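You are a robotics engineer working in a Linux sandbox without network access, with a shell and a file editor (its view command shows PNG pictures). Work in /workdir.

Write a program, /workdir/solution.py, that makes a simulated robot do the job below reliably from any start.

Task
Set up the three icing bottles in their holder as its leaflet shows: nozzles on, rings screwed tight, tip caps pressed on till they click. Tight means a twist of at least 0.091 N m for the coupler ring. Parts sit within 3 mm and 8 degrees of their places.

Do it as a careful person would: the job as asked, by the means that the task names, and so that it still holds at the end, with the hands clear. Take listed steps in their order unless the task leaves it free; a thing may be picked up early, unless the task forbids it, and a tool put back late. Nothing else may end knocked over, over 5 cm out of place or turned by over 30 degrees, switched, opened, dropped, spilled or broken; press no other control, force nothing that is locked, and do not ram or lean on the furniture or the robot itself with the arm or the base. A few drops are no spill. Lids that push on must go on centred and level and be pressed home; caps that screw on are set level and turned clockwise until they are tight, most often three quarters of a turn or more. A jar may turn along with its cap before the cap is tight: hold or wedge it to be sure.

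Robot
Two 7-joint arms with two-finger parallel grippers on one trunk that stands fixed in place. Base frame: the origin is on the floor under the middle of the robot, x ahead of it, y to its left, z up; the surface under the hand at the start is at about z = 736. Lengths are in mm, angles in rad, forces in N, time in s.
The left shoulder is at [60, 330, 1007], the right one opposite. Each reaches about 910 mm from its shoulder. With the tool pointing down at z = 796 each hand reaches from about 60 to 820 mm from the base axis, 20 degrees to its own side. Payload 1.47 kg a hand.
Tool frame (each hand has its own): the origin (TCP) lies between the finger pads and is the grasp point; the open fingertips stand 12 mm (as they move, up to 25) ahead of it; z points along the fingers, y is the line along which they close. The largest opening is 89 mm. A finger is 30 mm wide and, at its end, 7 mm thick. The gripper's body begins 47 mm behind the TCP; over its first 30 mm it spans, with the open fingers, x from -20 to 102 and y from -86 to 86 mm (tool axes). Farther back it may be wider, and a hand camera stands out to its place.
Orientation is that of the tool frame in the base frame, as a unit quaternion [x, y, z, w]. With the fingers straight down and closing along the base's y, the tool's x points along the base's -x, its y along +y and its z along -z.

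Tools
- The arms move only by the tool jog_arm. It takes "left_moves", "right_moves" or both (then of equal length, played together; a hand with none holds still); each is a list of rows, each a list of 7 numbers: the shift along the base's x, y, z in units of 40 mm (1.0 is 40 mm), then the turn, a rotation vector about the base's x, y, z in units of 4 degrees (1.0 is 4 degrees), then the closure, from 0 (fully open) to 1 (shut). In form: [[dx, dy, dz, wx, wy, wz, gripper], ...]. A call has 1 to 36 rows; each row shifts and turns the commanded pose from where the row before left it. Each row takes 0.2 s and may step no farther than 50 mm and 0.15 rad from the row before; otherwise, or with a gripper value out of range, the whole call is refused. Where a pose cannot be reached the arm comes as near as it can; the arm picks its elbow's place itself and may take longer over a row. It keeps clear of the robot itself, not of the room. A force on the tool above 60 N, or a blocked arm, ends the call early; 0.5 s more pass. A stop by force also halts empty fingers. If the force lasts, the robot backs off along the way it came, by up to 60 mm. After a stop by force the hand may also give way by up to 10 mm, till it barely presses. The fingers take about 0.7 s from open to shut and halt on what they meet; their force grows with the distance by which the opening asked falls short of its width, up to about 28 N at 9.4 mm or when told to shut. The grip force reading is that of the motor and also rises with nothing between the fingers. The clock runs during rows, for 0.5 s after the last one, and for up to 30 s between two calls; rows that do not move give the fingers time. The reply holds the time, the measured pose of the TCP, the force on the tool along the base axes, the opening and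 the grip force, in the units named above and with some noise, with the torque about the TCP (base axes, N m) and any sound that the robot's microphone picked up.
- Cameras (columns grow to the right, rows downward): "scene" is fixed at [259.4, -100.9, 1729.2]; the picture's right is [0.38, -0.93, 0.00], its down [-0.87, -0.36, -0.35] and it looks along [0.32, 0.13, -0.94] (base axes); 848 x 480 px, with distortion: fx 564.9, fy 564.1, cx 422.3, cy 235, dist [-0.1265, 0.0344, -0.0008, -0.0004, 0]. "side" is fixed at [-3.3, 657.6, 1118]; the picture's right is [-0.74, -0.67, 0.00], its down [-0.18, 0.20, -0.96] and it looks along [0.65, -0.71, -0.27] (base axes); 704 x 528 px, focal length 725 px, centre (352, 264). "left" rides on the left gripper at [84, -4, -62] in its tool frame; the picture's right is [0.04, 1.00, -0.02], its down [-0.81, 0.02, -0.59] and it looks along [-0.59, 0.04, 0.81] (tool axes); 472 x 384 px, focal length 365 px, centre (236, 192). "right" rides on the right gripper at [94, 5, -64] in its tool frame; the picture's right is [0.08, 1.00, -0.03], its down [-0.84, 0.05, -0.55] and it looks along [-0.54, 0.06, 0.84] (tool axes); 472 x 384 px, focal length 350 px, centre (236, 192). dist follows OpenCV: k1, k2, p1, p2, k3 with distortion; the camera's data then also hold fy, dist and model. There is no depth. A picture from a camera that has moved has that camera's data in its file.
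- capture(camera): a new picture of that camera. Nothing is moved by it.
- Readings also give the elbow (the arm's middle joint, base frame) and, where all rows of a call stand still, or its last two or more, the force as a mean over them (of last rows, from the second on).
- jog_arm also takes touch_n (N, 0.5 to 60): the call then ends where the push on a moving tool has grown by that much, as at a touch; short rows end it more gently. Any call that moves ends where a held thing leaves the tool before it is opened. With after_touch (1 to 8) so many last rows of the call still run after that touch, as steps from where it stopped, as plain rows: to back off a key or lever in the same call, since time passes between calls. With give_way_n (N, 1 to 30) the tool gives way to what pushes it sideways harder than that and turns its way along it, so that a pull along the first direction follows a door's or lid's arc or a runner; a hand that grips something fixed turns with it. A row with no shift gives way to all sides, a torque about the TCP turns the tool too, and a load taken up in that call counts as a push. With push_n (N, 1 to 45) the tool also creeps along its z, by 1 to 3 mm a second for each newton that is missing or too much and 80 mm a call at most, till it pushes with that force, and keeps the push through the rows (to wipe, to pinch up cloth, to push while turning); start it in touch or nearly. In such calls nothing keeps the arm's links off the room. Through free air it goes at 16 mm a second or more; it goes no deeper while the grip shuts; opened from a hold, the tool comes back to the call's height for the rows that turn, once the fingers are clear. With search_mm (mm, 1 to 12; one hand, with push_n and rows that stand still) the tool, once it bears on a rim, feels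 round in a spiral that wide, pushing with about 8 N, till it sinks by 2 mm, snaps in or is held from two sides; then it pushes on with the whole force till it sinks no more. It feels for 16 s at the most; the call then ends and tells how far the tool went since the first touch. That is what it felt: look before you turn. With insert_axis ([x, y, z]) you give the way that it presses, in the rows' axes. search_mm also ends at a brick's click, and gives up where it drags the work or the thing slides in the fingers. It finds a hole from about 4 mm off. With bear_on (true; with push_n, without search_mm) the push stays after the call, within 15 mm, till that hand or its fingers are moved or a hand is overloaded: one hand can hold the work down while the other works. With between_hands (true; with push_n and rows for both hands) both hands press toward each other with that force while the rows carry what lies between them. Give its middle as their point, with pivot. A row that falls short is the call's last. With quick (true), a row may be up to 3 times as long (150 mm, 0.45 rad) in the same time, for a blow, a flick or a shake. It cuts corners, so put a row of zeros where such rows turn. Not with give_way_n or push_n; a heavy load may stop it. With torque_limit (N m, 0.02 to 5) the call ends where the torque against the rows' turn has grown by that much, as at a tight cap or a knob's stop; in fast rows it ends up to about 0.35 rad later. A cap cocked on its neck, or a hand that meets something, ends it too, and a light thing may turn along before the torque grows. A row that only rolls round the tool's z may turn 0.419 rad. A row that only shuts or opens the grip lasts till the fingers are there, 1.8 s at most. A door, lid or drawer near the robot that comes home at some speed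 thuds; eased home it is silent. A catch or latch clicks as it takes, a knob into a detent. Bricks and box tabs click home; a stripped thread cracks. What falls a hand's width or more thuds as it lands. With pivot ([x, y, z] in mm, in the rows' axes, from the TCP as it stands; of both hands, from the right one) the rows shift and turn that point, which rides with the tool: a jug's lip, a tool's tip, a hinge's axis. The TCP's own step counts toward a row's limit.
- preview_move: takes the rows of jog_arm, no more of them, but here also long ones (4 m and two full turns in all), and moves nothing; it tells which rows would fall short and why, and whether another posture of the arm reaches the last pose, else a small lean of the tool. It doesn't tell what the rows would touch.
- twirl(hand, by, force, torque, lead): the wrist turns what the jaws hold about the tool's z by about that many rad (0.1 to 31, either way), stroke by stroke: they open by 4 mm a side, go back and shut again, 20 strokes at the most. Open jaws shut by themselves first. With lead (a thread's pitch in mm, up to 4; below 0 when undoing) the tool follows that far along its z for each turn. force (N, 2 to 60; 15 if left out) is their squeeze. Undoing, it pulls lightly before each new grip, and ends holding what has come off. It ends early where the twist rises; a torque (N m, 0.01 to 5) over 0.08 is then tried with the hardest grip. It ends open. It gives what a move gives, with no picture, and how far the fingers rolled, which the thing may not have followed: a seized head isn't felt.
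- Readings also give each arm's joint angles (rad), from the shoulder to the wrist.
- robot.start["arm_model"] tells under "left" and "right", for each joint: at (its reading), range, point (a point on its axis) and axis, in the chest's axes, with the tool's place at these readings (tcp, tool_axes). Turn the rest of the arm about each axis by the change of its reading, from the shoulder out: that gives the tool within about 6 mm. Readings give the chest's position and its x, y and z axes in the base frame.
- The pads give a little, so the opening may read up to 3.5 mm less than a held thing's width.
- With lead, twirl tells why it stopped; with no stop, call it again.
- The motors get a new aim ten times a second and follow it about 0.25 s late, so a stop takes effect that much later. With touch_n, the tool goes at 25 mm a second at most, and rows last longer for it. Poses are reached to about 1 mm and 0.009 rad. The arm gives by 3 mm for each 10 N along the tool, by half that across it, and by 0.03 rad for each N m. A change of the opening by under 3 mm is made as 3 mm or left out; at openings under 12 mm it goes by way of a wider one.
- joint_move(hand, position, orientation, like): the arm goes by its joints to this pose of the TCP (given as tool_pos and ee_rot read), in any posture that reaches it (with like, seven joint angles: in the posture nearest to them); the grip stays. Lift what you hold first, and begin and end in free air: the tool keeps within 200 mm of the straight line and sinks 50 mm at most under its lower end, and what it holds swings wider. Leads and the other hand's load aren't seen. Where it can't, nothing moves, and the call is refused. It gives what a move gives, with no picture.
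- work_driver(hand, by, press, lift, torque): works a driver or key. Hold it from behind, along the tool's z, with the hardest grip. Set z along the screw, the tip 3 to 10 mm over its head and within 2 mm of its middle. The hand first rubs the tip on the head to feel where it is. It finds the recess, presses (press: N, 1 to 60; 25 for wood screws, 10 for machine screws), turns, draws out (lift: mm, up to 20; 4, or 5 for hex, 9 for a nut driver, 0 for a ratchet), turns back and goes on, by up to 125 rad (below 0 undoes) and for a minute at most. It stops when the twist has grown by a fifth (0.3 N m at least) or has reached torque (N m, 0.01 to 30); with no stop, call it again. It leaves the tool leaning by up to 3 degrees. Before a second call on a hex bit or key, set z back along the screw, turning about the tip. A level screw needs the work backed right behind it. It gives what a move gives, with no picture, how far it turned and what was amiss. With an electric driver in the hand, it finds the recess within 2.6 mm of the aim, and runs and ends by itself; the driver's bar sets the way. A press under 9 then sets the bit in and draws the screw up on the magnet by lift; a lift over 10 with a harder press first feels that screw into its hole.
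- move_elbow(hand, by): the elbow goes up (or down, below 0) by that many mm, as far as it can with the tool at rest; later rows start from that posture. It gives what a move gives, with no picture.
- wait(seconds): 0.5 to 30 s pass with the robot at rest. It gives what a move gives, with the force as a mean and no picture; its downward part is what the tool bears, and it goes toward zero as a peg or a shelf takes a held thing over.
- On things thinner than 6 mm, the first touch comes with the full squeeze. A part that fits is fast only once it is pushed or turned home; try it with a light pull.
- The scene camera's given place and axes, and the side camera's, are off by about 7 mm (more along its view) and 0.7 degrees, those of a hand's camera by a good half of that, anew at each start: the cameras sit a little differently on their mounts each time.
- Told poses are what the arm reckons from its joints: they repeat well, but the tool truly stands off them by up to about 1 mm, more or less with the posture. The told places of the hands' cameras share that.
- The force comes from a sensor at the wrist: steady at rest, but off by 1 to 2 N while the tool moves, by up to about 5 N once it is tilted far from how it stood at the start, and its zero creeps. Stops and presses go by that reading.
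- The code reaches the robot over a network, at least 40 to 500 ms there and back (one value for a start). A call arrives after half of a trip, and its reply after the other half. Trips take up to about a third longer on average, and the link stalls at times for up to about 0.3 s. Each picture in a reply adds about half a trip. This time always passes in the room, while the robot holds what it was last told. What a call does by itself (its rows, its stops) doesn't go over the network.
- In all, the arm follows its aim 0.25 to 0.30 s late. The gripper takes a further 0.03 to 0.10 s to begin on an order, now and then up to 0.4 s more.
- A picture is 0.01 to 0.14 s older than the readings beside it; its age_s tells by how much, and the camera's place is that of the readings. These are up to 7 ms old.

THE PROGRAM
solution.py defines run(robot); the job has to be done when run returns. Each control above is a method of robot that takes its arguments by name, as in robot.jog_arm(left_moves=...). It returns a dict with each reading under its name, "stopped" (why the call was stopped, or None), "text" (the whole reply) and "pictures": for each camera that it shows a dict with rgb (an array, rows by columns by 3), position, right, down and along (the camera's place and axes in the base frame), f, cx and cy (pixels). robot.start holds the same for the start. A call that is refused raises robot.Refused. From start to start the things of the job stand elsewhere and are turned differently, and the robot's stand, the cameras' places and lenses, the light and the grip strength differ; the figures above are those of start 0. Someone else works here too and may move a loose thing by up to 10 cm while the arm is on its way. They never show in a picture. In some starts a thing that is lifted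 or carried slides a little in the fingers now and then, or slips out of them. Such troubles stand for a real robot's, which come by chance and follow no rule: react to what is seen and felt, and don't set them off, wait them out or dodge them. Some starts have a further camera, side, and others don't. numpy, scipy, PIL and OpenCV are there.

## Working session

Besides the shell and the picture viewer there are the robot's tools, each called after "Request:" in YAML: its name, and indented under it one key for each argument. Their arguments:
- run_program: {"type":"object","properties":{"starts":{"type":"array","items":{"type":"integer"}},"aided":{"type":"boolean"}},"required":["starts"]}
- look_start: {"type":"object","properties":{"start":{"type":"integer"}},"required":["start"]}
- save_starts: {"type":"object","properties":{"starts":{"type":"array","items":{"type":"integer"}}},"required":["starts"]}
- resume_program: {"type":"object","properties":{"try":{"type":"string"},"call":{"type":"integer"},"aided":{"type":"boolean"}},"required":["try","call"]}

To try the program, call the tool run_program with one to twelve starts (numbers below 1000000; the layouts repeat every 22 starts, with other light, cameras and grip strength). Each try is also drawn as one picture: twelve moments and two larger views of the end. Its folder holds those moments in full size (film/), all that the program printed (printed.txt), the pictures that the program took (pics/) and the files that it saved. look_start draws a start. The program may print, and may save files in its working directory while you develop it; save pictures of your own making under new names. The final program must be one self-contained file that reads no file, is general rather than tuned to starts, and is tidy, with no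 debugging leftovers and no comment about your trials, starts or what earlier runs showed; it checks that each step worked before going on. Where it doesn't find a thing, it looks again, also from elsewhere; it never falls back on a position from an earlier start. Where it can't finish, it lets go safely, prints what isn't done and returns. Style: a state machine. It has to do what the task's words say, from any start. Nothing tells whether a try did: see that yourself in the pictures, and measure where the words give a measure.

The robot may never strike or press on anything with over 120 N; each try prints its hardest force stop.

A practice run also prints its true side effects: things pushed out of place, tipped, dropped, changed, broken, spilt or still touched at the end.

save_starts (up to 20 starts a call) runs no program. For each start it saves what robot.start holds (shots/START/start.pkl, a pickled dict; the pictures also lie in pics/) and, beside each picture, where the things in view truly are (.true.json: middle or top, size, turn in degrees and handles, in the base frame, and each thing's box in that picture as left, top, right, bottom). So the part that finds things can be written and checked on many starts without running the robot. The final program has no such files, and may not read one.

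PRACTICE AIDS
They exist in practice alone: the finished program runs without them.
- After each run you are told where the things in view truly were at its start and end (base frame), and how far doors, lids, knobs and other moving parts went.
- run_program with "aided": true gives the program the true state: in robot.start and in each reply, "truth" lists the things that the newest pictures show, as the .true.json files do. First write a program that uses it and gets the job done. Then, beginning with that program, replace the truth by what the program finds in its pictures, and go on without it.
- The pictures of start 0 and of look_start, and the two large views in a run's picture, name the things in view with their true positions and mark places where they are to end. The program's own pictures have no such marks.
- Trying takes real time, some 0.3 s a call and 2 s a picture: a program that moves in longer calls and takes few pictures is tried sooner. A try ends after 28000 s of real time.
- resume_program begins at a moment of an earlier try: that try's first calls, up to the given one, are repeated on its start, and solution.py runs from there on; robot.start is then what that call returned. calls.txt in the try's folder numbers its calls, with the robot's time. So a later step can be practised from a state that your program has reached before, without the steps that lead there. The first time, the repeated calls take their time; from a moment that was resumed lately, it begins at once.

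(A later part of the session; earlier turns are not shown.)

```bash
cd /workdir/dev; cat src/45_world.py src/47_leaflet.py src/50_chain.py src/55_hand.py
```

```text
class World:
    """What is known of the table and of the things on it. A part whose place is unknown has no pose."""
    SURE = 0.5

    def __init__(self, holder, leaflet):
        self.holder, self.leaflet = holder, leaflet
        self.boards, self.parts = [], []
        self.chart = self.clutter = self.open_ground = None

    @property
    def table(self):
        return self.holder.foot[2]

    @property
    def scale(self):
        return self.holder.size[0]

    def located(self, but=()):
        return [part for part in self.parts if part.pose is not None and part not in but]

    def things(self, but=()):
        return [thing for thing in [self.holder, self.leaflet] + self.boards if thing not in but] + self.located(but)

    def blockers(self, but):
        return [thing.swollen(1.5) for thing in self.things(but + self.boards)]

    def obstacles(self, but=()):
        """Points on all that a hand must keep clear of."""
        wall = apply(self.leaflet.pose, lattice([-700, 210, 0], [700, 210, 500], 40))
        return np.vstack([thing.surface for thing in self.things(but)] + [self.clutter, wall])

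    def free_places(self, wish, but):
        """A few places on the bare table, far from everything and near the wish."""
        chart = self.chart
        places = chart.points[chart.depth(chart.top) > 110][::7]
        rooms = cKDTree(self.obstacles(but)[:, :2]).query(places[:, :2])[0]
        scores = np.minimum(rooms, 110) - 0.15 * norm((places - wish)[:, :2], axis=1)
        return places[peaks(places, np.where(rooms > 50, scores, -99), 70, 3, -90)]

    def take_in(self, chart):
        self.chart = chart
        self.boards = chart.find_boards([self.holder, self.leaflet] + chart.view.screens)
        self.note_clutter()

    def note_clutter(self):
        """Takes everything large and unknown in the overview for a mound."""
        chart = self.chart
        known = chart.grown(chart.behind(self.things() + chart.view.screens), 8)
        unknown = chart.opened(chart.top & ~chart.opened(chart.bare, 8) & ~known, 28)
        heights = np.minimum(25 + 1.5 * chart.depth(unknown), 120)
        self.clutter = (chart.points + np.outer(heights, UP))[chart.grown(unknown, 12)][::5]
        before_wall = apply(inv(self.leaflet.pose), chart.points)[:, 1] < 150
        self.open_ground = (chart.depth(chart.top) > 40) & before_wall & ~chart.grown(unknown, 24)

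    def move_holder(self, holder, stacked):
        """Notes a new pose of the holder; the parts in it go along."""
        for part in stacked:
            part.pose = holder.pose @ inv(self.holder.pose) @ part.pose
        self.holder.pose = holder.pose

    def ground(self, points):
        """The height of the top on which a part at each point would rest."""
        heights = np.full(len(points), self.table)
        for thing in self.boards + [self.holder]:
            over = (abs(apply(inv(thing.frame), points)) < thing.solid.corners.max(0))[:, :2].all(1)
            heights[over] = thing.corners[:, 2].max()
        local = apply(inv(self.holder.frame), points)[:, None, :2]
        heights[(abs(local - SOCKETS[:, :2]) < 18).all(2).any(1)] = self.table + SOCKETS[0, 2] * self.scale
        return heights

    def likely_places(self, part, views, centre, radius):
        """Free places at which the pictures show something of the part's colour."""
        places = lattice(centre - [radius, radius, 0], centre + [radius, radius, 0], 5)
        places[:, 2] = self.ground(places)
        taken = np.vstack([apply(self.holder.frame, DOTS)] + [other.middle for other in self.located(but=[part])])
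        places = places[norm(places[:, None, :2] - taken[:, :2], axis=2).min(1) > 16]
        points = places + UP * 0.6 * part.solid.middle[2]
        scores = np.where(self.open_ground[self.chart.cells(places)], 1, 0.1)
        for view in views:
            likeness = view.share(part.kind.shades[part.colour]) * np.sqrt(view.roundness + 0.02 * part.kind.square)
            shown = view.shows(points, view.screens + self.blockers([part]), margin=8)
            scores *= (sample(likeness, view.project(points)) * shown) ** (1 / len(views))
        return places[peaks(places, scores, part.solid.radius, 5, max(0.002, 0.15 * scores.max()))]

    def examine(self, part, views, place, tilts):
        """The part in the pose near this place that best matches the pictures, with its support."""
        reach = 0.45 * part.solid.radius + 8
        shifts = lattice([-reach, -reach, 0], [reach, reach, 0], 2 if part.kind.square else 1.4)
        around = lathe([(part.solid.radius, 0)], 12) + place
        shifts = np.vstack([shifts + UP * (height - place[2]) for height in {place[2], *self.ground(around)}])
        others = self.blockers([part])
        results = []
        for tilt in tilts:
            guesses = []
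            for yaw in range(0, 360 if tilt % 180 else 90 if part.kind.square else 1, 10):
                guess = part.resting(place, turn(z=yaw) @ turn(y=tilt))
                scores = scan(guess, views, shifts)
                guesses += [(scores[k], guess.at(shift(*shifts[k]) @ guess.pose)) for k in peaks(shifts, scores, 3, 2, 0.2)]
            score, level = best_fit(guesses, views, freedom((3, 3, 3), (1, 1, 6)), 3, blockers=others)
            if score < 0.25:
                continue
            results.append((0, level))
            if tilt == 90:
                results.append((0, fit(level.turned(UP * 180), views, freedom((3, 3, 3), (1, 1, 6)), blockers=others)))
            if score < 0.8:
                leaning = [(0, level.turned(lean)) for lean in lathe([(14, 0)], 4)]
                results.append((0.07, best_fit(leaning, views, freedom((4, 4, 4), (12, 12, 12)), 4, (5, 4, 3, 2, 1.5), others)[1]))
        if not results:
            return 0, None
        ranked = sorted(((evidence(thing, views, others) - odds, thing) for odds, thing in results), key=lambda pair: -pair[0])
        merit, best = ranked[0]
        rival = max((other for other, thing in ranked if angle_between(thing.axis, best.axis) > 45), default=0)
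        return support(best, views, others), replace(best, doubtful=best.tilt > 5 or rival > merit - 0.12)

    def colour_misfits(self, part, views, others):
        """For each colour of the part's kind, how badly it agrees with the pictures."""
        points = apply(part.frame, part.solid.skins[0])
        tints = []
        for view in views:
            shown = points[view.shows(points, view.screens + others + [part])]
            if len(shown):
                tints.append(np.median(view.tints(0.85 * shown + 0.15 * shown.mean(0)), axis=0))
        return {colour: shade.misfit(np.mean(tints, axis=0)) if tints else np.inf for colour, shade in part.kind.shades.items()}

    def search(self, part, views, places, tilts):
        """Looks for the part at these places, and notes its pose if it is there."""
        best = self.SURE
        for place in places:
            score, found = self.examine(part, views, place, tilts)
            if score > best and all(view.shows(found.corners, view.screens).mean() > 0.8 for view in views):
                others = self.located(but=[part])
                misfits = self.colour_misfits(found, views, others)
                free = all(distance(found.middle, other.middle) > 0.45 * other.kind.width + 6 for other in others)
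                if free and misfits[part.colour] <= min(14, *misfits.values()):
                    best, part.pose, part.doubtful = score, found.pose, found.doubtful or score < 0.58
            if best > 0.7:
                break
        return best > self.SURE


# Where the leaflet's picture of the finished set draws the parts of its first column, in mm from the middle of
# the sheet's lower edge, how far on its other columns lie, and the tints of its inks against the paper's.
DRAWINGS = {CAP_KIND: (-62, 115, 0), NOZZLE_KIND: (-62, 106.2, 0), BOTTLE_KIND: (-65, 75.5, 0), HOLDER: (-68.5, 62.8, 0)}
COLUMNS = np.outer(range(3), (40.1, -6.8, 0))
BRIGHT_INKS = {"pink": (-0.65, 0.7, 0.3), "blue": (-0.85, -0.35, 0.4), "green": (-1.0, -0.6, -0.5)}
INKS = {CAP_KIND: BRIGHT_INKS, HOLDER: BRIGHT_INKS,
        BOTTLE_KIND: {"pink": (-0.65, 0.35, 0.1), "blue": (-0.65, -0.2, 0.2), "green": (-0.7, -0.25, -0.25)},
        NOZZLE_KIND: {"gold": (-0.75, 0.25, -0.55), "silver": (-0.5, 0.0, 0.0), "black": (-1.4, 0.0, 0.0)}}


def read_leaflet(leaflet, view):
    """The colours that the leaflet gives the dots and each kind of part, column by column, or None if it is unclear."""
    sheet, shifts = leaflet.pose @ SHEET, lattice([-18, -18, 0], [18, 18, 0], 0.75)
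    paper = np.median(tint(view.colours(apply(sheet, lattice([-80, 105, 0], [45, 140, 0], 3)))), axis=0)
    misfits, orders = {}, {}
    for subject, spot in DRAWINGS.items():
        tints = tint(view.colours(apply(sheet, shifts[:, None] + spot + COLUMNS))) - paper
        orders[subject] = list(itertools.permutations(INKS[subject]))
        printed = np.array([[INKS[subject][colour] for colour in order] for order in orders[subject]])
        misfits[subject] = (((tints[:, None] - printed) / (0.3, 0.2, 0.2)) ** 2).sum((2, 3))
    best = np.argmin(sum(misfit.min(1) for misfit in misfits.values()))
    ranked = np.sort([misfit[best] for misfit in misfits.values()], axis=1)
    if (ranked[:, 1] < 2 * ranked[:, 0]).any():
        return None
    return {subject: orders[subject][misfit[best].argmin()] for subject, misfit in misfits.items()}


def dot_colours(holder, views):
    tints = np.median([view.tints(apply(holder.frame, DOTS)) for view in views], axis=0)
    shades = CAP_KIND.shades
    return min(itertools.permutations(shades), key=lambda order: sum(shades[c].misfit(t) for c, t in zip(order, tints)))


# ---------------------------------------------------------------------------------------------
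# The arms
# ---------------------------------------------------------------------------------------------

class Chain:
    """The joints of one arm. Works on many postures at once."""

    def __init__(self, model, chest):
        self.rest = np.array(model["at"])
        self.low, self.high = np.array(model["range"]).T
        self.axes = unit(model["axis"]) @ chest[:3, :3].T
        self.points = apply(chest, model["point"])
        self.shoulder = self.points[0]
        tool = shift(*model["tcp"])
        tool[:3, :3] = Rotation.from_matrix(np.array(model["tool_axes"]).T).as_matrix()
        self.tool = chest @ tool
        self.cross = np.array([np.cross(np.eye(3), axis) for axis in self.axes])

    def forward(self, joints):
        """The tool poses, and the axis of each joint with a point on it."""
        angles = (joints - self.rest)[:, :, None, None]
        links = np.tile(np.eye(4), (len(joints), 7, 1, 1))
        links[..., :3, :3] += np.sin(angles) * self.cross + (1 - np.cos(angles)) * (self.cross @ self.cross)
        links[..., :3, 3] = self.points - (links[..., :3, :3] @ self.points[..., None])[..., 0]
        for k in range(1, 7):
            links[:, k] = links[:, k - 1] @ links[:, k]
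        axes = (links[..., :3, :3] @ self.axes[..., None])[..., 0]
        points = (links[..., :3, :3] @ self.points[..., None])[..., 0] + links[..., :3, 3]
        return links[:, 6] @ self.tool, axes, points

    def follow(self, joints, goals, rounds=3, elbow_up=False):
        """The nearby postures that reach the goals, and by how many mm they still miss them."""
        lever = 200.0
        for left in range(rounds, -1, -1):
            tools, axes, points = self.forward(joints)
            spin = Rotation.from_matrix(goals[:, :3, :3] @ tools[:, :3, :3].transpose(0, 2, 1)).as_rotvec()
            error = np.hstack([goals[:, :3, 3] - tools[:, :3, 3], spin * lever])
            miss = norm(error, axis=1)
            if not left:
                return joints, miss
            jacobian = np.dstack([np.cross(axes, tools[:, None, :3, 3] - points), axes * lever])
            if elbow_up:
                jacobian[:, 2] = 0
            normal = jacobian.transpose(0, 2, 1) @ jacobian + np.eye(6) * (20 + 0.05 * miss ** 2)[:, None, None]
            step = (jacobian @ np.linalg.solve(normal, error[..., None]))[..., 0]
            joints = joints + step / np.maximum(1, np.abs(step).max(1, keepdims=True) / 0.4)

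    def solve(self, goals, wrist=1.2):
        """The postures with the elbow up that reach the goals, and by how many mm they miss them."""
        joints = np.tile([0, 0.5, 0, 1.8, 0, wrist, 0], (len(goals), 1))
        wrists = goals[:, :3, 3] - 200 * goals[:, :3, 2] - self.shoulder
        joints[:, 0] = np.radians(bearing(wrists.T)) * self.axes[0, 2]
        tools, axes, _ = self.forward(joints)
        rest = tools[:, :3, :3].transpose(0, 2, 1) @ goals[:, :3, :3]
        roll = np.arctan2(rest[:, 1, 0] - rest[:, 0, 1], rest[:, 0, 0] + rest[:, 1, 1])
        joints[:, 6] = roll * (axes[:, 6] * tools[:, :3, 2]).sum(1)
        joints, miss = self.follow(joints, goals, 16, elbow_up=True)
        joints[:, ::2] = wrap(joints[:, ::2], 2 * np.pi)
        flipped = abs(joints[:, 4]) > np.pi / 2
        if wrist > 0 and flipped.any():
            joints[flipped], miss[flipped] = self.solve(goals[flipped], -wrist)
        return joints, miss

    def strain(self, joints, miss):
        """How awkward the postures are. Near a limit or a stretched elbow it is infinite."""
        spare = np.minimum(joints - self.low, self.high - joints).min(1)
        elbow, wrist = joints[:, 3], abs(joints[:, 5])
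        cost = 2 * joints[:, 6] ** 2 + 2 * joints[:, 4] ** 2 + 160 * np.maximum(1.05 - elbow, 0) ** 2 + 20 * np.maximum(0.3 - wrist, 0)
        return np.where((miss < 1) & (spare > 0.08) & (elbow > 0.62) & (abs(joints[:, 2]) < 1), cost, np.inf)


WIDEST = 89.0
STILL = np.zeros(6)


class Setback(Exception):
    """A step did not work."""


class NoView(Setback):
    """A place can't be looked at."""


class Hand:
    """One arm with its gripper and camera."""

    def __init__(self, robot, side):
        self.robot, self.side, self.reading = robot, side, robot.start
        chest = shift(*robot.start["chest position"])
        chest[:3, :3] = Rotation.from_matrix(np.array(robot.start["chest axes"]).T).as_matrix()
        self.chain = Chain(robot.start["arm_model"][side], chest)
        self.rest = shift(*self.chain.shoulder) @ shift(220, np.copysign(70, self.chain.shoulder[1])) @ pointing(0)
        self.camera = Camera()
        self.closure, self.heard = 0.0, ""
        self.aim, self.mishaps = self.rest, []  # the pose last travelled to, and those after which something went wrong
        picture = robot.start["pictures"].get(side) or robot.capture(camera=side)["pictures"][side]
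        self.lens = inv(self.tool) @ View(self.camera, picture).told
        self.partner = self.body().at(self.rest).surface * [1, -1, 1]  # points on the other hand, at its rest

    @property
    def tool(self):
        pose = shift(*self.reading[self.side + "_tool_pos"])
        pose[:3, :3] = Rotation.from_quat(self.reading[self.side + "_ee_rot"]).as_matrix()
        return pose

    @property
    def joints(self):
        return np.array(self.reading[self.side + "_joint angles"])

    @property
    def opening(self):
        return self.reading[self.side + "_opening"]

    @property
    def push(self):
        """How hard the tool pushes down."""
        return self.reading[self.side + "_contact_force"][2]

    @property
    def twist(self):
        """How hard the tool twists clockwise."""
        return self.reading[self.side + "_moment"][2]

    def call(self, control, **arguments):
        """Runs one of the robot's controls. Gives the reason if it was stopped."""
        try:
            self.reading = control(**arguments)
        except self.robot.Refused as refusal:
            raise Setback(f"a move was refused ({refusal})") from refusal
        self.heard += "".join(line for line in self.reading["text"].splitlines() if line.startswith("heard"))
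        return self.reading["stopped"]

    def jog(self, steps, **stops):
        """Shifts and turns the tool by these steps, in mm and degrees. Gives the reason if it was stopped."""
        rows = [[*map(float, np.divide(step, [40, 40, 40, 4, 4, 4])), self.closure] for step in steps]
        for first in range(0, len(rows), 36):
            stop = self.call(self.robot.jog_arm, **{self.side + "_moves": rows[first:first + 36]}, **stops)
            if stop:
                return stop
        return None

    def steps(self, goals, length):
        """The steps that lead straight from goal to goal."""
        steps = []
        for start, goal in zip([self.tool] + goals, goals):
            change = difference(start, goal)
            count = int(max(norm(change[:3]) / length, norm(change[3:]) / 7)) + 1
            steps += [change / count] * count
        return steps

    def move(self, goal):
        """Goes straight through free air."""
        stop = self.jog(self.steps([goal], 30) + [STILL])
        if stop or not near(self.tool, goal, 12, 6):
            raise Setback(stop or f"the {self.side} hand fell short of its goal")

    def feel(self, goal, force, direction=-UP):
        """Lines up with the goal, and goes there in this direction until something is touched. Tells whether it was."""
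        lined_up = shift(*direction * (direction @ (self.tool - goal)[:3, 3])) @ goal
        return bool(self.jog(self.steps([lined_up, goal], 4) + [STILL], touch_n=force))

    def bear_down(self, force, aside):
        """Pushes straight down with this force while it aims this much farther aside. Gives the reason if it was stopped."""
        return self.jog([np.append(aside, [0, 0, 0]) * share for share in 0.3 * 0.7 ** np.arange(9)],
                        push_n=float(force), insert_axis=[0, 0, -1])

    def rise(self, by):
        return self.jog(self.steps([shift(z=by) @ self.tool], 20))

    def swing(self, joints):
        """Goes by the joints to this posture. If that is refused, the tool is led along the same way."""
        *way, goal = self.chain.forward(np.linspace(self.joints, joints, int(abs(joints - self.joints).max() / 0.08) + 2))[0][1:]
        try:
            stop = self.call(self.robot.joint_move, hand=self.side, position=goal[:3, 3].tolist(), like=joints.tolist(),
                             orientation=Rotation.from_matrix(goal[:3, :3]).as_quat().tolist())
        except Setback:
            stop = self.jog(self.steps(way + [goal], 40))
        if stop:
            raise Setback(stop)

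    def swing_to(self, goal):
        self.swing(self.chain.solve(goal[None])[0][0])

    def grip(self, opening):
        closure = float(np.clip(1 - opening / WIDEST, 0, 1))
        if closure != self.closure:
            self.closure = closure
            self.jog([STILL])

    def look(self):
        return View(self.camera, self.robot.capture(camera=self.side)["pictures"][self.side], self.tool, self.opening)

    def boxes(self, opening):
        """The low and high corners of boxes around the half of the hand with y > 0. The first two are the finger."""
        y, z = opening / 2, fingertip(opening)
        camera = apply(self.lens, [0, 0, -26]) * [1, 0, 1]
        return np.array([[[-15, y, z - 38], [15, y + 7.2, z]], [[-9, y, z - 38], [9, y + 11.5, z - 12]],
                         [[-16, y - 2, z - 52], [16, y + 26, z - 38]], [[-16, y, -95], [16, y + 42, z - 52]],
                         [[-26, -55, -90], [26, 55, -48]], [[-38, -55, -160], [38, 55, -90]],
                         [[-60, -35, -125], [-30, 35, -83]], [camera - [18, 24, 18], camera + [18, 24, 18]],
                         [[30, -14, -130], [90, 14, -88]], [[-50, -50, -300], [50, 50, -160]]])

    def body(self):
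        """The hand as a rough shape, where it stands."""
        corners = np.vstack([cuboid(low * [1, 0, 1] - high * [0, 1, 0], high) for low, high in self.boxes(self.opening)])
        return Thing(Solid([corners], spacing=15), self.tool)
```

```bash
cd /workdir/dev; cat src/60_planner.py
```

```text
# ---------------------------------------------------------------------------------------------
# Planning
# ---------------------------------------------------------------------------------------------

LEANS = (0, 12, -12, 24, -24, 35, -35, 45, -45, 55, -55, 65, -65, 78, -78, 90, -90, 100, 115, -115, -122, 130, -130)
STANDING, LYING, INVERTED = (0,), (90, 100, 112), (180,)  # the tilts at which a part may be put down
PLAY = 10          # by how much the open fingers are wider than a part
FINGER_DEPTH = 62  # how far behind the fingertips a part may reach


class Space:
    """The room that one hand has, with its fingers at some opening and perhaps with a load in tool axes."""

    def __init__(self, hand, world, opening, load=None, but=()):
        self.hand, self.chain, self.table = hand, hand.chain, world.table
        self.points = np.vstack([world.obstacles(but), hand.partner])
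        self.boxes, self.nimble = hand.boxes(opening), 2
        if load is not None:
            self.boxes, self.nimble = np.insert(self.boxes, 0, [load.corners.min(0), load.corners.max(0)], axis=0), 3
        corners = np.array([cuboid(*box) for box in self.boxes])
        self.corners = np.hstack([corners, corners * [1, -1, 1]])

    def room(self, tool):
        """How far the fingers with their load stay from all that they don't pass over, and how far the rest stays."""
        lowest = (self.corners @ tool[2, :3]).min(1) + tool[2, 3]
        points = self.points[(self.points[:, 2] > lowest.min() - 30) & (norm(self.points - tool[:3, 3], axis=1) < 340)]
        local = apply(inv(tool), points)[:, None]
        local[..., 1] = abs(local[..., 1])
        gaps = np.maximum(self.boxes[:, 0] - local, local - self.boxes[:, 1]).max(2)
        beside = points[:, 2] > lowest[:self.nimble].min() - 0.5
        return (gaps[beside, :self.nimble].min(initial=99),
                gaps[:, self.nimble:].min(initial=lowest[self.nimble:].min() - self.table))

    def arm_room(self, joints):
        """How far the forearm and wrist stay from everything."""
        elbow, wrist = self.chain.forward(joints[None])[2][0, [3, 5]]
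        return norm(self.points[::5, None] - np.linspace(elbow, wrist, 5), axis=2).min(initial=wrist[2] - self.table) - 65

    def crowding(self, tools, joints):
        """The cost of passing through these poses."""
        finger_room, hand_room = np.min([self.room(tool) for tool in tools], axis=0)
        too_close = apply(tools[0], self.corners)[..., 0].min() < self.chain.shoulder[0] + 70
        if finger_room < -1 or hand_room < 6 or too_close or self.arm_room(joints) < 10:
            return np.inf
        mishaps = sum(near(tools[0], mishap, 50, 30) for mishap in self.hand.mishaps)
        return 3 * max(5 - finger_room, 0) ** 2 + 0.1 * max(22 - hand_room, 0) ** 2 + 12 * mishaps

    def postures(self, paths):
        """For each path of poses: the posture at its first pose, and the worst strain along it."""
        paths = np.array(paths)
        states = [self.chain.solve(paths[:, 0])]
        for k in range(1, paths.shape[1]):
            states.append(self.chain.follow(states[-1][0], paths[:, k], 6))
        return states[0][0], np.max([self.chain.strain(*state) for state in states], axis=0)

    def best(self, paths, extra=0.0, bound=np.inf):
        """The cost and number of the cheapest path, or the bound and None."""
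        joints, costs = self.postures(paths)
        costs, chosen = costs + extra, None
        for k in np.argsort(costs):
            if costs[k] >= bound:
                break
            cost = costs[k] + self.crowding(paths[k], joints[k])
            if cost < bound:
                bound, chosen = cost, k
        return bound, chosen

    def straight(self, start, joints, goal):
        """The posture at the end of a straight move, or None if the way is not free."""
        change = difference(start, goal)
        count = int(max(norm(change[:3]) / 20, norm(change[3:]) / 8)) + 1
        for k in range(1, count + 1):
            tool = moved(start, change * k / count, start[:3, 3])
            posture, miss = self.chain.follow(joints[None], tool[None], 5)
            if self.chain.strain(posture, miss)[0] == np.inf or min(self.room(tool)) < 3:
                return None
            joints = posture[0]
        return joints

    def way_up(self, start, joints, height):
        """A pose at this height over the table that a straight move reaches, and its posture."""
        rise = self.table + height - start[2, 3]
        if rise < 5:
            return start, joints
        for pull in (0, 60, 130):
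            goal = shift(*unit((self.chain.shoulder - start[:3, 3])[:2]) * pull, rise) @ start
            posture = self.straight(start, joints, goal)
            if posture is not None:
                return goal, posture
        return start, joints

    def sweep(self, first, last):
        """The postures by which the joints can go from the first to the last, or None if the way is not free."""
        postures = np.linspace(first, last, 2 * int(abs(last - first).max() / 0.15) + 9)
        tools = self.chain.forward(postures)[0]
        margins = np.minimum(*(norm(tools[:, :3, 3] - tools[end, :3, 3], axis=1) for end in (0, -1))).clip(0, 75) / 3
        for tool, joints, margin in zip(tools[1:], postures[1:], margins[1:]):
            if min(*self.room(shift(z=-margin) @ tool), self.arm_room(joints)) < margin / 2:
                return None
        bulge = distance(tools[len(tools) // 2, :3, 3], tools[[0, -1], :3, 3].mean(0))
        sag = tools[[0, -1], 2, 3].min() - tools[:, 2, 3].min()
        return np.linspace(first, last, 2 + int(max(bulge / 140, sag / 30) ** 0.5))[1:]

    def travel(self, goal):
        """Takes the hand to the goal, over whatever is in the way."""
        hand = self.hand
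        hand.aim = goal
        if near(hand.tool, goal, 100, 30) and self.straight(hand.tool, hand.joints, goal) is not None:
            return hand.move(goal)
        posture = self.chain.solve(goal[None])[0][0]
        for height in (160, 210, 260, 320, 390):
            top, first = self.way_up(hand.tool, hand.joints, height)
            legs = self.sweep(first, self.way_up(goal, posture, height)[1])
            if legs is not None:
                if top[2, 3] > hand.tool[2, 3]:
                    hand.move(top)
                for joints in legs:
                    hand.swing(joints)
                return hand.move(goal)
        raise Setback(f"the {hand.side} hand has no free way")


def within_pad(points):
    """How far within a finger's pad the points lie. They are given in tool axes, from the fingertip."""
    return np.min([15 - abs(points[..., 0]), -points[..., 2], 34 + points[..., 2]], axis=0)


def grasp(part, lean, aside=0.0):
    """The tool's pose in the part's frame for a grip across its y, or None if the fingers can't get at it."""
    kind, scale, tool = part.kind, part.size[0], pointing(0, lean)
    low, high = np.multiply(kind.band, scale)
    tips = lattice([-20, 0, low - 14], [20, 0, high + 12], 0.8)
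    corners = tips[:, None] + apply(tool, rectangle(14.5, (kind.width + PLAY) / 2 + 7))
    clear = (corners[..., 2] >= kind.lowest * scale) & (apply(part.pose, corners)[..., 2] >= part.corners[:, 2].min() + 3.3)
    depths = tips @ tool[:3, 2] - (part.solid.corners @ tool[:3, 2]).min() * scale
    tips = tips[clear.all(1) & (depths < FINGER_DEPTH)]
    if kind.flange:
        flange = lattice([-kind.flange, 0, 1.1], [kind.flange, 0, 1.1], 2)
        tips = tips[within_pad((flange - tips[:, None]) @ tool[:3, :3]).max(1) < -2.2]
    line = (np.outer(np.linspace(low, high, 6), UP) - tips[:, None]) @ tool[:3, :3]
    inside = within_pad(line).clip(-1, 4.5).mean(1)
    scores = inside - 0.08 * abs(line[..., 0].mean(1) - aside) + 0.02 * line[..., 2].mean(1)
    if not len(tips) or inside[scores.argmax()] < 1.5:
        return None
    return shift(*tips[scores.argmax()]) @ tool @ shift(z=-fingertip(kind.width * scale))


def approach(part, tool):
    """The poses from which the hand looks at a part, looks again, grips it and to which it lifts it."""
    ahead = apply(inv(tool), part.corners)[:, 2].min()
    return [tool @ shift(z=min(ahead - 65, -70)), tool @ shift(z=-18), tool, shift(z=45) @ tool]


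def delivery(load, goal):
    """The poses from which the hand looks at a load's goal, looks again, and in which it sets the load there."""
    tool = goal @ inv(load.pose)
    above = shift(z=load.kind.depth * load.size[0] + 9) @ tool
    high = shift(z=40 * load.kind.square) @ above @ shift(z=-40 - angle_between(tool[:3, 2], -UP) / 2)
    return [high, above, tool]


def spins(part, pose):
    """The poses in which a part looks the same as in this one. The first has its y level."""
    level = bearing(pose[2, :3])
    angles = range(0, 360, 90) if part.kind.square else level + np.arange(0, 360, 12)
    return [pose @ turn(z=angle) for angle in angles]


@dataclass
class Plan:
    cost: float
    hand: Hand
    part: Part
    lean: float
    hold: np.ndarray             # the part's pose in tool axes
    stopover: np.ndarray = None  # where it is to be put down, if it can't go to its place in one grip
    setbacks: int = 0

    @property
    def load(self):
        return self.part.at(self.hold)

    @property
    def opening(self):
        return self.part.kind.width * self.part.size[0] + PLAY + 3 * (self.part.kind is NOZZLE_KIND)

    @property
    def tips(self):
        """The corners of the fingertips in the part's frame."""
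        return apply(inv(self.hold), [[side, 0, fingertip(self.opening)] for side in (-15, 15)])

    @property
    def leaves_foot_free(self):
        return self.tips[:, 2].min() > self.part.kind.lowest * self.part.size[0] - 4

    @property
    def urgency(self):
        """Easy plans go first, since they make room for the others. But a hand that leans needs free neighbours."""
        return abs(self.lean) - self.cost


class Planner:
    """Chooses the hand and the grip that bring a part to its place."""

    def __init__(self, hands, world):
        self.hands, self.world = hands, world

    def pick(self, hand, part, lean, bound=np.inf):
        """The cheapest way for the hand to take up the part with this lean against its axis."""
        plan, pose = Plan(bound, hand, part, lean, np.eye(4)), part.pose
        tools, extra = [], []
        for aside in (0, -8, 8) if lean == 0 and not part.kind.square else (0,):
            for spun in spins(part, pose):
                steep = (spun @ pointing(0, lean))[2, 2] < -0.4
                grip = grasp(part.at(spun), lean, aside) if steep and abs(spun[2, 1]) < 0.15 + 0.3 * abs(spun[2, 2]) else None
                if grip is not None:
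                    tools.append(spun @ grip)
                    extra.append(2 * abs(aside) + 0.3 * angle_between(tools[-1][:3, 2], -UP) + 30 * abs(spun[2, 1]))
        if not tools:
            return None
        across = 0.1 * max(-pose[1, 3] * np.sign(hand.chain.shoulder[1]), 0)
        paths = [approach(part, tool) for tool in tools]
        cost, chosen = Space(hand, self.world, plan.opening, but=[part]).best(paths, np.add(extra, across), bound)
        return None if chosen is None else replace(plan, cost=cost, hold=inv(tools[chosen]) @ pose)

    def place(self, plan, goals, but=(), bound=np.inf):
        """The cost of setting the load down at the best of the goals, and that goal."""
        space = Space(plan.hand, self.world, plan.opening, but=[plan.part, *but])
        cost, chosen = space.best([delivery(plan.load, goal) for goal in goals], 0.3 * abs(plan.lean), bound)
        return cost, None if chosen is None else goals[chosen]

    def direct(self, part, goal, but):
        best, bound = None, np.inf
        for lean, hand in itertools.product(LEANS, sorted(self.hands, key=lambda hand: -hand.chain.shoulder[1] * part.foot[1])):
            if abs(lean) > 100 or 0.3 * abs(lean) >= bound:
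                break
            plan = self.pick(hand, part, lean, bound - 0.3 * abs(lean))
            if plan:
                cost, reached = self.place(plan, spins(part, goal), but, bound - plan.cost)
                if reached is not None:
                    best, bound = replace(plan, cost=plan.cost + cost), plan.cost + cost
        return best

    def stopovers(self, part, hand, tilt):
        """Poses on free parts of the table. Unless it is to stand, the part's top points towards the shoulder."""
        poses = []
        for place in self.world.free_places(hand.chain.shoulder * [1, 0.6, 0] + [430, 0, 0], but=[part]):
            inward = bearing(hand.chain.shoulder - place)
            poses += [part.resting(place, turn(z=inward + yaw) @ turn(y=tilt) @ turn(z=spin)).pose
                      for yaw in range(-60, 61, 20) for spin in (0, 180)]
        return poses

    def indirect(self, part):
        """A plan to put the part down where it is easier to take: standing if that can be, else lying."""
        picks = [self.pick(hand, part, lean) for hand in self.hands for lean in LEANS]
        return self.set_aside(list(filter(None, picks)), [STANDING, LYING])

    def set_aside(self, plans, attitudes):
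        """The best of the plans, continued by putting the part on the table in the first of the attitudes that can be had."""
        for tilts in attitudes:
            continued = [self.put_down(plan, tilt) for plan in plans for tilt in tilts]
            if any(continued):
                return min(filter(None, continued), key=lambda plan: plan.cost)
        return None

    def put_down(self, plan, tilt):
        """The plan, continued by putting the part on the table at this tilt."""
        gripped = turn(z=-bearing(plan.hold[1, :3]) + 90)
        goals = [pose @ gripped for pose in self.stopovers(plan.part, plan.hand, tilt)]
        goals = [goal for goal in goals if (goal @ inv(plan.hold))[2, 2] < -0.15]
        drop = max([0] + [self.world.table - apply(goal, plan.tips)[:, 2].min() for goal in goals])
        if not goals or drop > 7:
            return None
        lean = angle_between((goals[0] @ inv(plan.hold))[:3, 2], -UP)
        cost, goal = self.place(replace(plan, lean=lean), [shift(z=drop) @ goal for goal in goals])
        return None if goal is None else replace(plan, cost=plan.cost + cost + 5 * drop + 0.6 * (tilt % 90), stopover=goal)

    def strokes(self, ring, but):
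        """The hand, first pose and angle of the longest clockwise stroke that can be made on a ring."""
        best = (0, None, None, 0)
        for lean, hand in itertools.product((0, 12, 22, 32, 42), self.hands):
            space = Space(hand, self.world, ring.kind.width * ring.size[0] + PLAY, but=but)
            tool = pointing(0, lean)
            height = max(2 - lean / 4.5, -6) + (tool[:3, :3] @ [15, 0, -24])[2]
            azimuths = bearing(ring.foot - hand.chain.shoulder) + np.arange(160, -161, -10)
            tools = [shift(*ring.foot) @ shift(z=height) @ turn(z=azimuth) @ tool for azimuth in azimuths]
            paths = [[tool, shift(z=-5) @ tool, shift(z=30) @ tool] for tool in tools]
            joints, strain = space.postures(paths)
            run = 0
            for k, path in enumerate(paths):
                run = run + 1 if strain[k] < np.inf and space.crowding(path[:2], joints[k]) < 30 else 0
                worth = min(10 * (run - 1), 320) * (1 - lean / 70) - 0.01 * distance(ring.foot, hand.chain.shoulder)
                if run > 3 and worth > best[0]:
                    best = worth, hand, tools[k - run + 1], 10 * (run - 1)
            if best[3] >= 200 and hand is self.hands[-1]:
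                break
        return best[1:]

    def poke(self, part):
        """The hand and the pose in which its shut fingertips stand on the part's top."""
        top = shift(*part.foot[:2], part.corners[:, 2].max())
        angles = np.array(list(itertools.product(range(0, 360, 15), (0, 15, 30, 45))))
        tools = [top @ pointing(azimuth, lean) @ shift(15 * (lean > 0), 0, -fingertip(0)) for azimuth, lean in angles]
        paths = [[shift(z=25) @ tool @ shift(z=-30), tool] for tool in tools]
        options = [(*Space(hand, self.world, 0, but=[part]).best(paths, angles[:, 1]), hand) for hand in self.hands]
        _, chosen, hand = min(options, key=lambda option: option[0])
        return (None, None) if chosen is None else (hand, tools[chosen])

    def viewpoint(self, hand, target, direction, spin, ranges, height):
        """The cost and pose in which the hand, at least so high, looks at the target about along the direction."""
        outward = unit((target - hand.chain.shoulder) * [1, 1, 0])
        space, tools, extra = Space(hand, self.world, WIDEST), [], []
        for lean, roll, length in itertools.product(range(0, 41, 8), range(-165, 181, 15), ranges):
            along = apply(turn(*np.cross(outward, UP) * lean), direction)
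            upright = pointing(bearing(outward) + roll) @ hand.lens
            camera = turn(*swing(upright[:3, 2], along)) @ upright
            camera[:3, 3] = target - along * length
            tool = camera @ inv(hand.lens)
            if apply(tool, space.corners)[..., 2].min() > space.table + height:
                tools.append(tool)
                extra.append(lean + 0.2 * abs(roll - spin) + 0.3 * (length - ranges[0]))
        cost, chosen = space.best([[tool, shift(20, 0, -15) @ tool] for tool in tools], extra) if tools else (np.inf, None)
        return cost, None if chosen is None else tools[chosen]
```

```bash
cd /workdir/dev; sed -n 1,330p src/70_job.py
```

```text
# ---------------------------------------------------------------------------------------------
# The job
# ---------------------------------------------------------------------------------------------

STACK = (BOTTLE_KIND, NOZZLE_KIND, RING_KIND, CAP_KIND)
SNUG, TIGHT, FIRM = 0.08, 0.12, 0.18  # twists in N m: at which to slow down, which is enough, and at which to stop
PITCH = 3.2
PRESSES = (12, 20, 28, 36, 45, 45)
ON_FOOT = freedom((4, 4, 1.5), (0, 0, 4))
SLIDING = freedom((4, 4, 0), (0, 0, 4))


class Stage(IntEnum):
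    BOTTLE = 0
    NOZZLE = 1
    RING = 2
    SCREW = 3
    CAP = 4
    CLICK = 5
    DONE = 6


@dataclass(eq=False)
class Socket:
    """One place in the holder: what belongs there, and how far it has got."""
    number: int
    colours: dict
    stack: list = field(default_factory=list)
    stage: Stage = Stage.BOTTLE
    turned: float = 0.0
    inspected: bool = False
    setbacks: Counter = field(default_factory=Counter)

    def __str__(self):
        lack = ("is not in the holder", "has no nozzle", "has no ring", "has a loose ring", "has no cap",
                "has a cap that has not clicked", "is complete")
        return f"the {self.colours[BOTTLE_KIND]} bottle {lack[self.stage]}"

    def pop(self):
        self.stage = (Stage.BOTTLE, Stage.NOZZLE, Stage.RING, Stage.CAP)[len(self.stack) - 1]
        return self.stack.pop()


class Job:
    """The state machine. Each state is a method that returns the next state, or None at the end."""

    def __init__(self, robot):
        self.robot = robot
        self.hands = [Hand(robot, side) for side in ("left", "right")]
        self.hand = self.hands[0]      # the hand at work; the other one is at its rest
        self.scene = Camera()
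        self.lookout = None            # the hand that takes the overviews, if the scene camera is of no use
        self.world = self.planner = self.dots = None
        self.sockets, self.socket = [], None
        self.plan, self.holding = None, False
        self.clues, self.given_up = [], []
        self.holder_lost = False
        self.setbacks = 0

    def run(self):
        state = self.overview
        while state:
            try:
                state = state()
            except Setback as setback:
                print(f"{state.__name__}: {setback}")
                self.setbacks += 1
                if self.socket:
                    self.socket.setbacks[self.socket.stage] += 1
                state = self.recover if self.world and self.setbacks < (30 if self.sockets else 5) else self.finish

    # ----- states: getting to know the table

    def overview(self):
        for hand in self.hands:
            hand.grip(WIDEST)
        for self.lookout in (None, *self.hands):
            for hand in self.hands:
                hand.swing_to(hand.rest)
            chart = TableMap(self.wide_view(), USUAL_TABLE)
            (holder_score, holder), (paper_score, paper) = chart.find_holder(), chart.find_leaflet()
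            if holder_score > 0.4 and paper_score > 0.25:
                self.world = World(holder, replace(paper, solid=LEAFLET))
                self.world.take_in(chart)
                self.planner = Planner(self.hands, self.world)
                return self.calibrate
        raise Setback("the holder or the leaflet was not found")

    def calibrate(self):
        """Each hand learns how its camera sits from its own fingers and from three views of the holder."""
        world, holders = self.world, []
        ways = freedom((20, 20, 20), (0, 0, 5), growth=[[0.05] * 3], mount=(5, 0.5))
        for hand in self.hands[::-1]:
            target = apply(world.holder.frame, [0, 0, DOTS[0, 2]])
            views = [self.view_of(target, self.slant(hand, target, outward, sideways), [hand], spin, (length, 330))
                     for outward, sideways, spin, length in ((5, -25, -45, 280), (25, 0, 0, 230), (5, 25, 45, 280))]
            guess = holders[0] if holders else track(world.holder, views, ON_FOOT, reach=30)[1]
            holder = fit(guess, views, ways, (30, 20, 14, 9, 6, 4, 3, 2, 1.5, 1.5))
            if min(support(holder, [view]) for view in views) < 0.45 or not near(holder.pose, guess.pose, 25, 3):
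                hand.camera.mount = np.eye(4)
                raise Setback("the holder is not where the overview showed it")
            bare = world.chart.points[world.chart.depth(world.chart.bare) > 30]
            hand.camera.table = np.median(np.vstack([tint(v.colours(bare[v.shows(bare, v.screens)])) for v in views]), axis=0)
            holders.append(holder)
        world.holder = replace(holder, pose=moved(holder.pose, difference(holder.pose, holders[0].pose) / 2, holder.foot),
                               size=(holder.size + holders[0].size) / 2)
        self.dots = dot_colours(holder, views)
        if not self.lookout:
            fit(world.holder, [world.chart.view], freedom(mount=(8, 0.7)), (14, 12, 9, 6, 4, 3, 2))
        chart = TableMap(world.chart.view, world.table)
        world.leaflet.pose = (chart.find_leaflet()[1] or world.leaflet).pose
        world.take_in(chart)
        return self.read

    def read(self):
        """Reads from the leaflet which bottle, nozzle and cap belong to each of the holder's dots."""
        world = self.world
        sheet = world.leaflet.pose @ SHEET
        for sideways, downward in ((0, 0.3), (0.5, 0.6), (-0.5, 0.6)):
            direction = unit(sheet[:3, :3] @ [sideways, 0, -1] - downward * UP)
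            view = self.view_of(apply(sheet, [-22, 105, 0]), direction, self.hands, 150, (270, 320, 380))
            legend = read_leaflet(world.leaflet, view)
            if legend:
                legend[RING_KIND] = ("white",) * 3
                columns = [legend[HOLDER].index(dot) for dot in self.dots]
                self.sockets = [Socket(k, {kind: legend[kind][column] for kind in STACK}) for k, column in enumerate(columns)]
                world.parts = [Part(kind.solids[colour], None, world.holder.size, kind, colour)
                               for kind in (BOTTLE_KIND, CAP_KIND, RING_KIND, NOZZLE_KIND) for colour in sorted(legend[kind])]
                return self.search
        raise Setback("the leaflet could not be read")

    def search(self):
        """Finds the parts whose place is unknown: where they were lost, where an overview hints, and then all over."""
        world = self.world
        for places, thorough in ((self.clues, False), (self.hinted_places(), False), (self.clues, True),
                                 (self.hinted_places(), True), (lattice([400, -550], [800, 550], 220), False)):
            for place in places:
                centre = np.append(place[:2], world.table)
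                with suppress(NoView):
                    views = self.stereo(centre + 15 * UP, 60 * thorough)
                    world.boards = [fit(board, views, BOARD_WAYS, (7, 5, 3, 2), world.blockers([])) for board in world.boards]
                    for part in self.missing():
                        tilts = part.kind.tilts + ODD_TILTS * thorough
                        world.search(part, views, world.likely_places(part, views, centre, 220), tilts)
                if not self.missing():
                    break
            if not self.missing():
                break
        for part in self.missing():
            print(f"search: the {part} was not found")
            self.given_up.append(part)
        self.clues = []
        world.note_clutter()
        return self.choose

    def study(self):
        """Looks closely, from three sides, at a part that may not stand upright."""
        part = self.doubtful()[0]
        hand = min(self.hands, key=lambda hand: distance(part.middle, hand.chain.shoulder))
        outward, views = bearing(part.middle - hand.chain.shoulder), []
        for spin in np.sort(wrap(bearing(-part.axis) - outward + np.array([0, 120, 240]))):
            direction = apply(turn(z=outward + spin) @ turn(y=40), -UP)
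            ranges = np.array([170, 210, 260]) + 1.5 * part.solid.radius
            with suppress(NoView):
                views.append(self.view_of(part.middle, direction, [hand], spin, ranges, height=50))
        views = [view for view in views if view.shows(part.corners, self.world.blockers([part])).mean() > 0.5]
        place = np.append(part.middle[:2], self.world.ground(part.middle[None]))
        if len(views) > 1 and not any(self.world.search(part, views, [place], tilts) for tilts in (part.kind.tilts, ODD_TILTS)):
            self.forget(part)
            raise Setback(f"the {part} is not where it seemed to be")
        part.doubtful = False
        return self.choose

    def relocate(self):
        """Finds the holder again after it has been moved."""
        world = self.world
        self.park()
        chart = TableMap(self.wide_view(), world.table)
        world.move_holder(chart.find_holder(world.holder)[1] or world.holder, self.stacked())
        views = self.stereo(world.holder.middle)
        score, holder = track(world.holder, views, SLIDING, world.blockers([world.holder]), reach=25)
        if score < 0.4:
            raise Setback("the holder was not found again")
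        world.move_holder(holder, self.stacked())
        world.take_in(chart)
        self.holder_lost = False
        return self.choose

    # ----- states: bringing a part to its place

    def choose(self):
        """Takes the leaflet's steps in their order, and within a step the part that is best done now."""
        self.socket = None
        if self.holder_lost:
            return self.relocate
        if self.missing() or self.doubtful():
            return self.search if self.missing() else self.study
        due = [socket for socket in self.sockets if socket.stage < Stage.DONE and socket.setbacks[socket.stage] < 9]
        for socket in due:
            if socket.stage in (Stage.SCREW, Stage.CLICK):
                self.socket = socket
                return self.screw if socket.stage == Stage.SCREW else self.click
        pairs = [(socket, part) for socket in due for part in self.world.located(but=self.stacked())
                 if part.kind is STACK[len(socket.stack)] and part.colour == socket.colours[part.kind]]
        if not pairs:
            return self.inspect
        pairs = [(socket, part) for socket, part in pairs if socket.stage == min(other.stage for other, _ in pairs)]
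        plans = [(socket, self.planner.direct(part, self.goal(socket), self.below(socket))) for socket, part in pairs]
        if not all(plan for _, plan in plans):
            stuck = [pair for pair in pairs if not any(plan and plan.part is pair[1] for _, plan in plans)]
            plans += [(socket, self.planner.indirect(part)) for socket, part in stuck]
        if not any(plan for _, plan in plans):
            self.socket, part = pairs[0]
            self.forget(part)
            raise Setback(f"the {part} can't be taken as it lies")
        self.socket, self.plan = max((pair for pair in plans if pair[1]), key=lambda pair: pair[1].urgency)
        return self.take

    def take(self):
        plan, part = self.plan, self.plan.part
        hand = self.use(plan.hand)
        hand.grip(plan.opening)
        Space(hand, self.world, plan.opening).travel(approach(part, part.pose @ inv(plan.hold))[0])
        ways = freedom((4, 4, 2), (8, 8, 0)) if 6 < part.tilt < 45 else ON_FOOT
        for number in (1, 2):
            score, found = track(part, [hand.look()], ways, self.world.blockers([part]), reach=8 if number == 1 else 2)
            if score < 0.33 or distance(found.middle, part.middle) > 6:
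                self.forget(part)
                raise Setback(f"the {part} is not where it was")
            part.pose = found.pose
            goal = approach(part, part.pose @ inv(plan.hold))[number]
            if hand.feel(goal, 5, goal[:3, 2]):
                if number == 1 or distance(hand.tool[:3, 3], goal[:3, 3]) > 3:
                    self.forget(part)
                    raise Setback(f"the fingers met something on their way to the {part}")
                hand.rise(2.5)
        hand.grip(0)
        if not self.grips(part):
            self.forget(part)
            raise Setback(f"the fingers closed to {hand.opening:.0f} mm, which is not the width of the {part}")
        self.holding = True
        plan.hold = shift(*(inv(hand.tool) @ goal)[:3, 3] * [1, 0, 1]) @ plan.hold
        if hand.rise(45) or not self.grips(part):
            raise Setback(f"the {part} did not come up")
        return self.put_on if plan.stopover is None else self.put_aside

    def put_aside(self):
        """Puts the held part on the table, to be taken again with another grip."""
        plan, hand = self.plan, self.hand
        view = hand.look()
        if self.grips(plan.part):
            plan.hold = find_load(plan.load, view)[1].pose
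        stopover = self.planner.set_aside([plan], [STANDING, LYING, INVERTED])
        if stopover is None:
            raise Setback(f"there is no place to put the {plan.part} down")
        tool = stopover.stopover @ inv(plan.hold)
        self.carry(shift(z=40) @ tool)
        hand.feel(shift(z=-50) @ tool, 4)
        self.let_go()
        plan.part.pose = stopover.stopover
        self.forget(plan.part)
        self.socket.setbacks[self.socket.stage] += 1
        hand.move(hand.tool @ shift(z=-40))
        hand.rise(70)
        return self.choose

    def put_on(self):
        plan, hand, socket, part = self.plan, self.hand, self.socket, self.plan.part
        spin = self.hover()
        for number in range(3):
            view = hand.look()
            slid = self.find_load(view)
            self.find_base(socket, [view])
            if slid:
                spin = self.hover()
            _, above, seat = delivery(plan.load, self.goal(socket) @ spin)
            if number == 2 or near(hand.tool, above, 4, 3):
                break
            hand.move(above)
        hand.heard = ""
        self.lower(seat)
        if part.kind is CAP_KIND:
            self.press()
        high, above, _ = delivery(plan.load, hand.tool @ plan.hold)
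        self.let_go()
        self.note_seated()
        hand.move(above)
        hand.move(high)
        return self.check

    def check(self):
        """Makes sure that the socket's top part sits in its place. Looks again from elsewhere before it doubts that."""
        socket, part = self.socket, self.socket.stack[-1]
        for again in (False, True):
            views = self.stereo(part.middle) if again else [self.hand.look()]
            if again:
                self.find_base(socket, views)
            score, found = track(part, views, freedom((3, 3, 1 + 3 * again), (4, 4, 3)), self.world.blockers([part]), 4)
            if score > 0.33 and distance(found.middle, part.middle) < 4 and found.tilt < 7:
                return self.choose
        socket.pop()
        if score > 0.5:
            part.pose = found.pose
        else:
            self.forget(part)
        raise Setback(f"the {part} does not sit in its place")

    # ----- states: making a part fast

    def screw(self):
        socket, ring = self.socket, self.socket.stack[-1]
        hand, first, sweep = self.planner.strokes(ring, socket.stack)
        if hand is None:
            raise Setback("no hand can turn the ring")
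        first = shift(*-ring.foot) @ first
        opening = RING_KIND.width * self.world.scale + PLAY
        self.use(hand).grip(opening)
        Space(hand, self.world, opening).travel(shift(*ring.foot) @ first @ shift(z=-70))
        self.find_base(socket, [hand.look()])
        if hand.feel(shift(*ring.foot) @ first, 5, first[:3, 2]):
            raise Setback("the fingers met something on their way to the ring")
        home = socket.stack[0].foot[2] + RING_KIND.home * self.world.scale
        snug = False
        for _ in range(40):
            angle, pace, limit = (min(sweep, 40), 2, FIRM) if snug else (min(sweep, 280), 8, SNUG)
            stopped, twist = self.stroke(angle, pace, limit)
            ring.pose = shift(z=home + max(5.6 - PITCH * socket.turned / 360, 0) - ring.foot[2]) @ ring.pose
            if snug and (stopped or twist > TIGHT):
                if socket.turned > 200 or socket.setbacks[Stage.SCREW] > 2:
                    break
```

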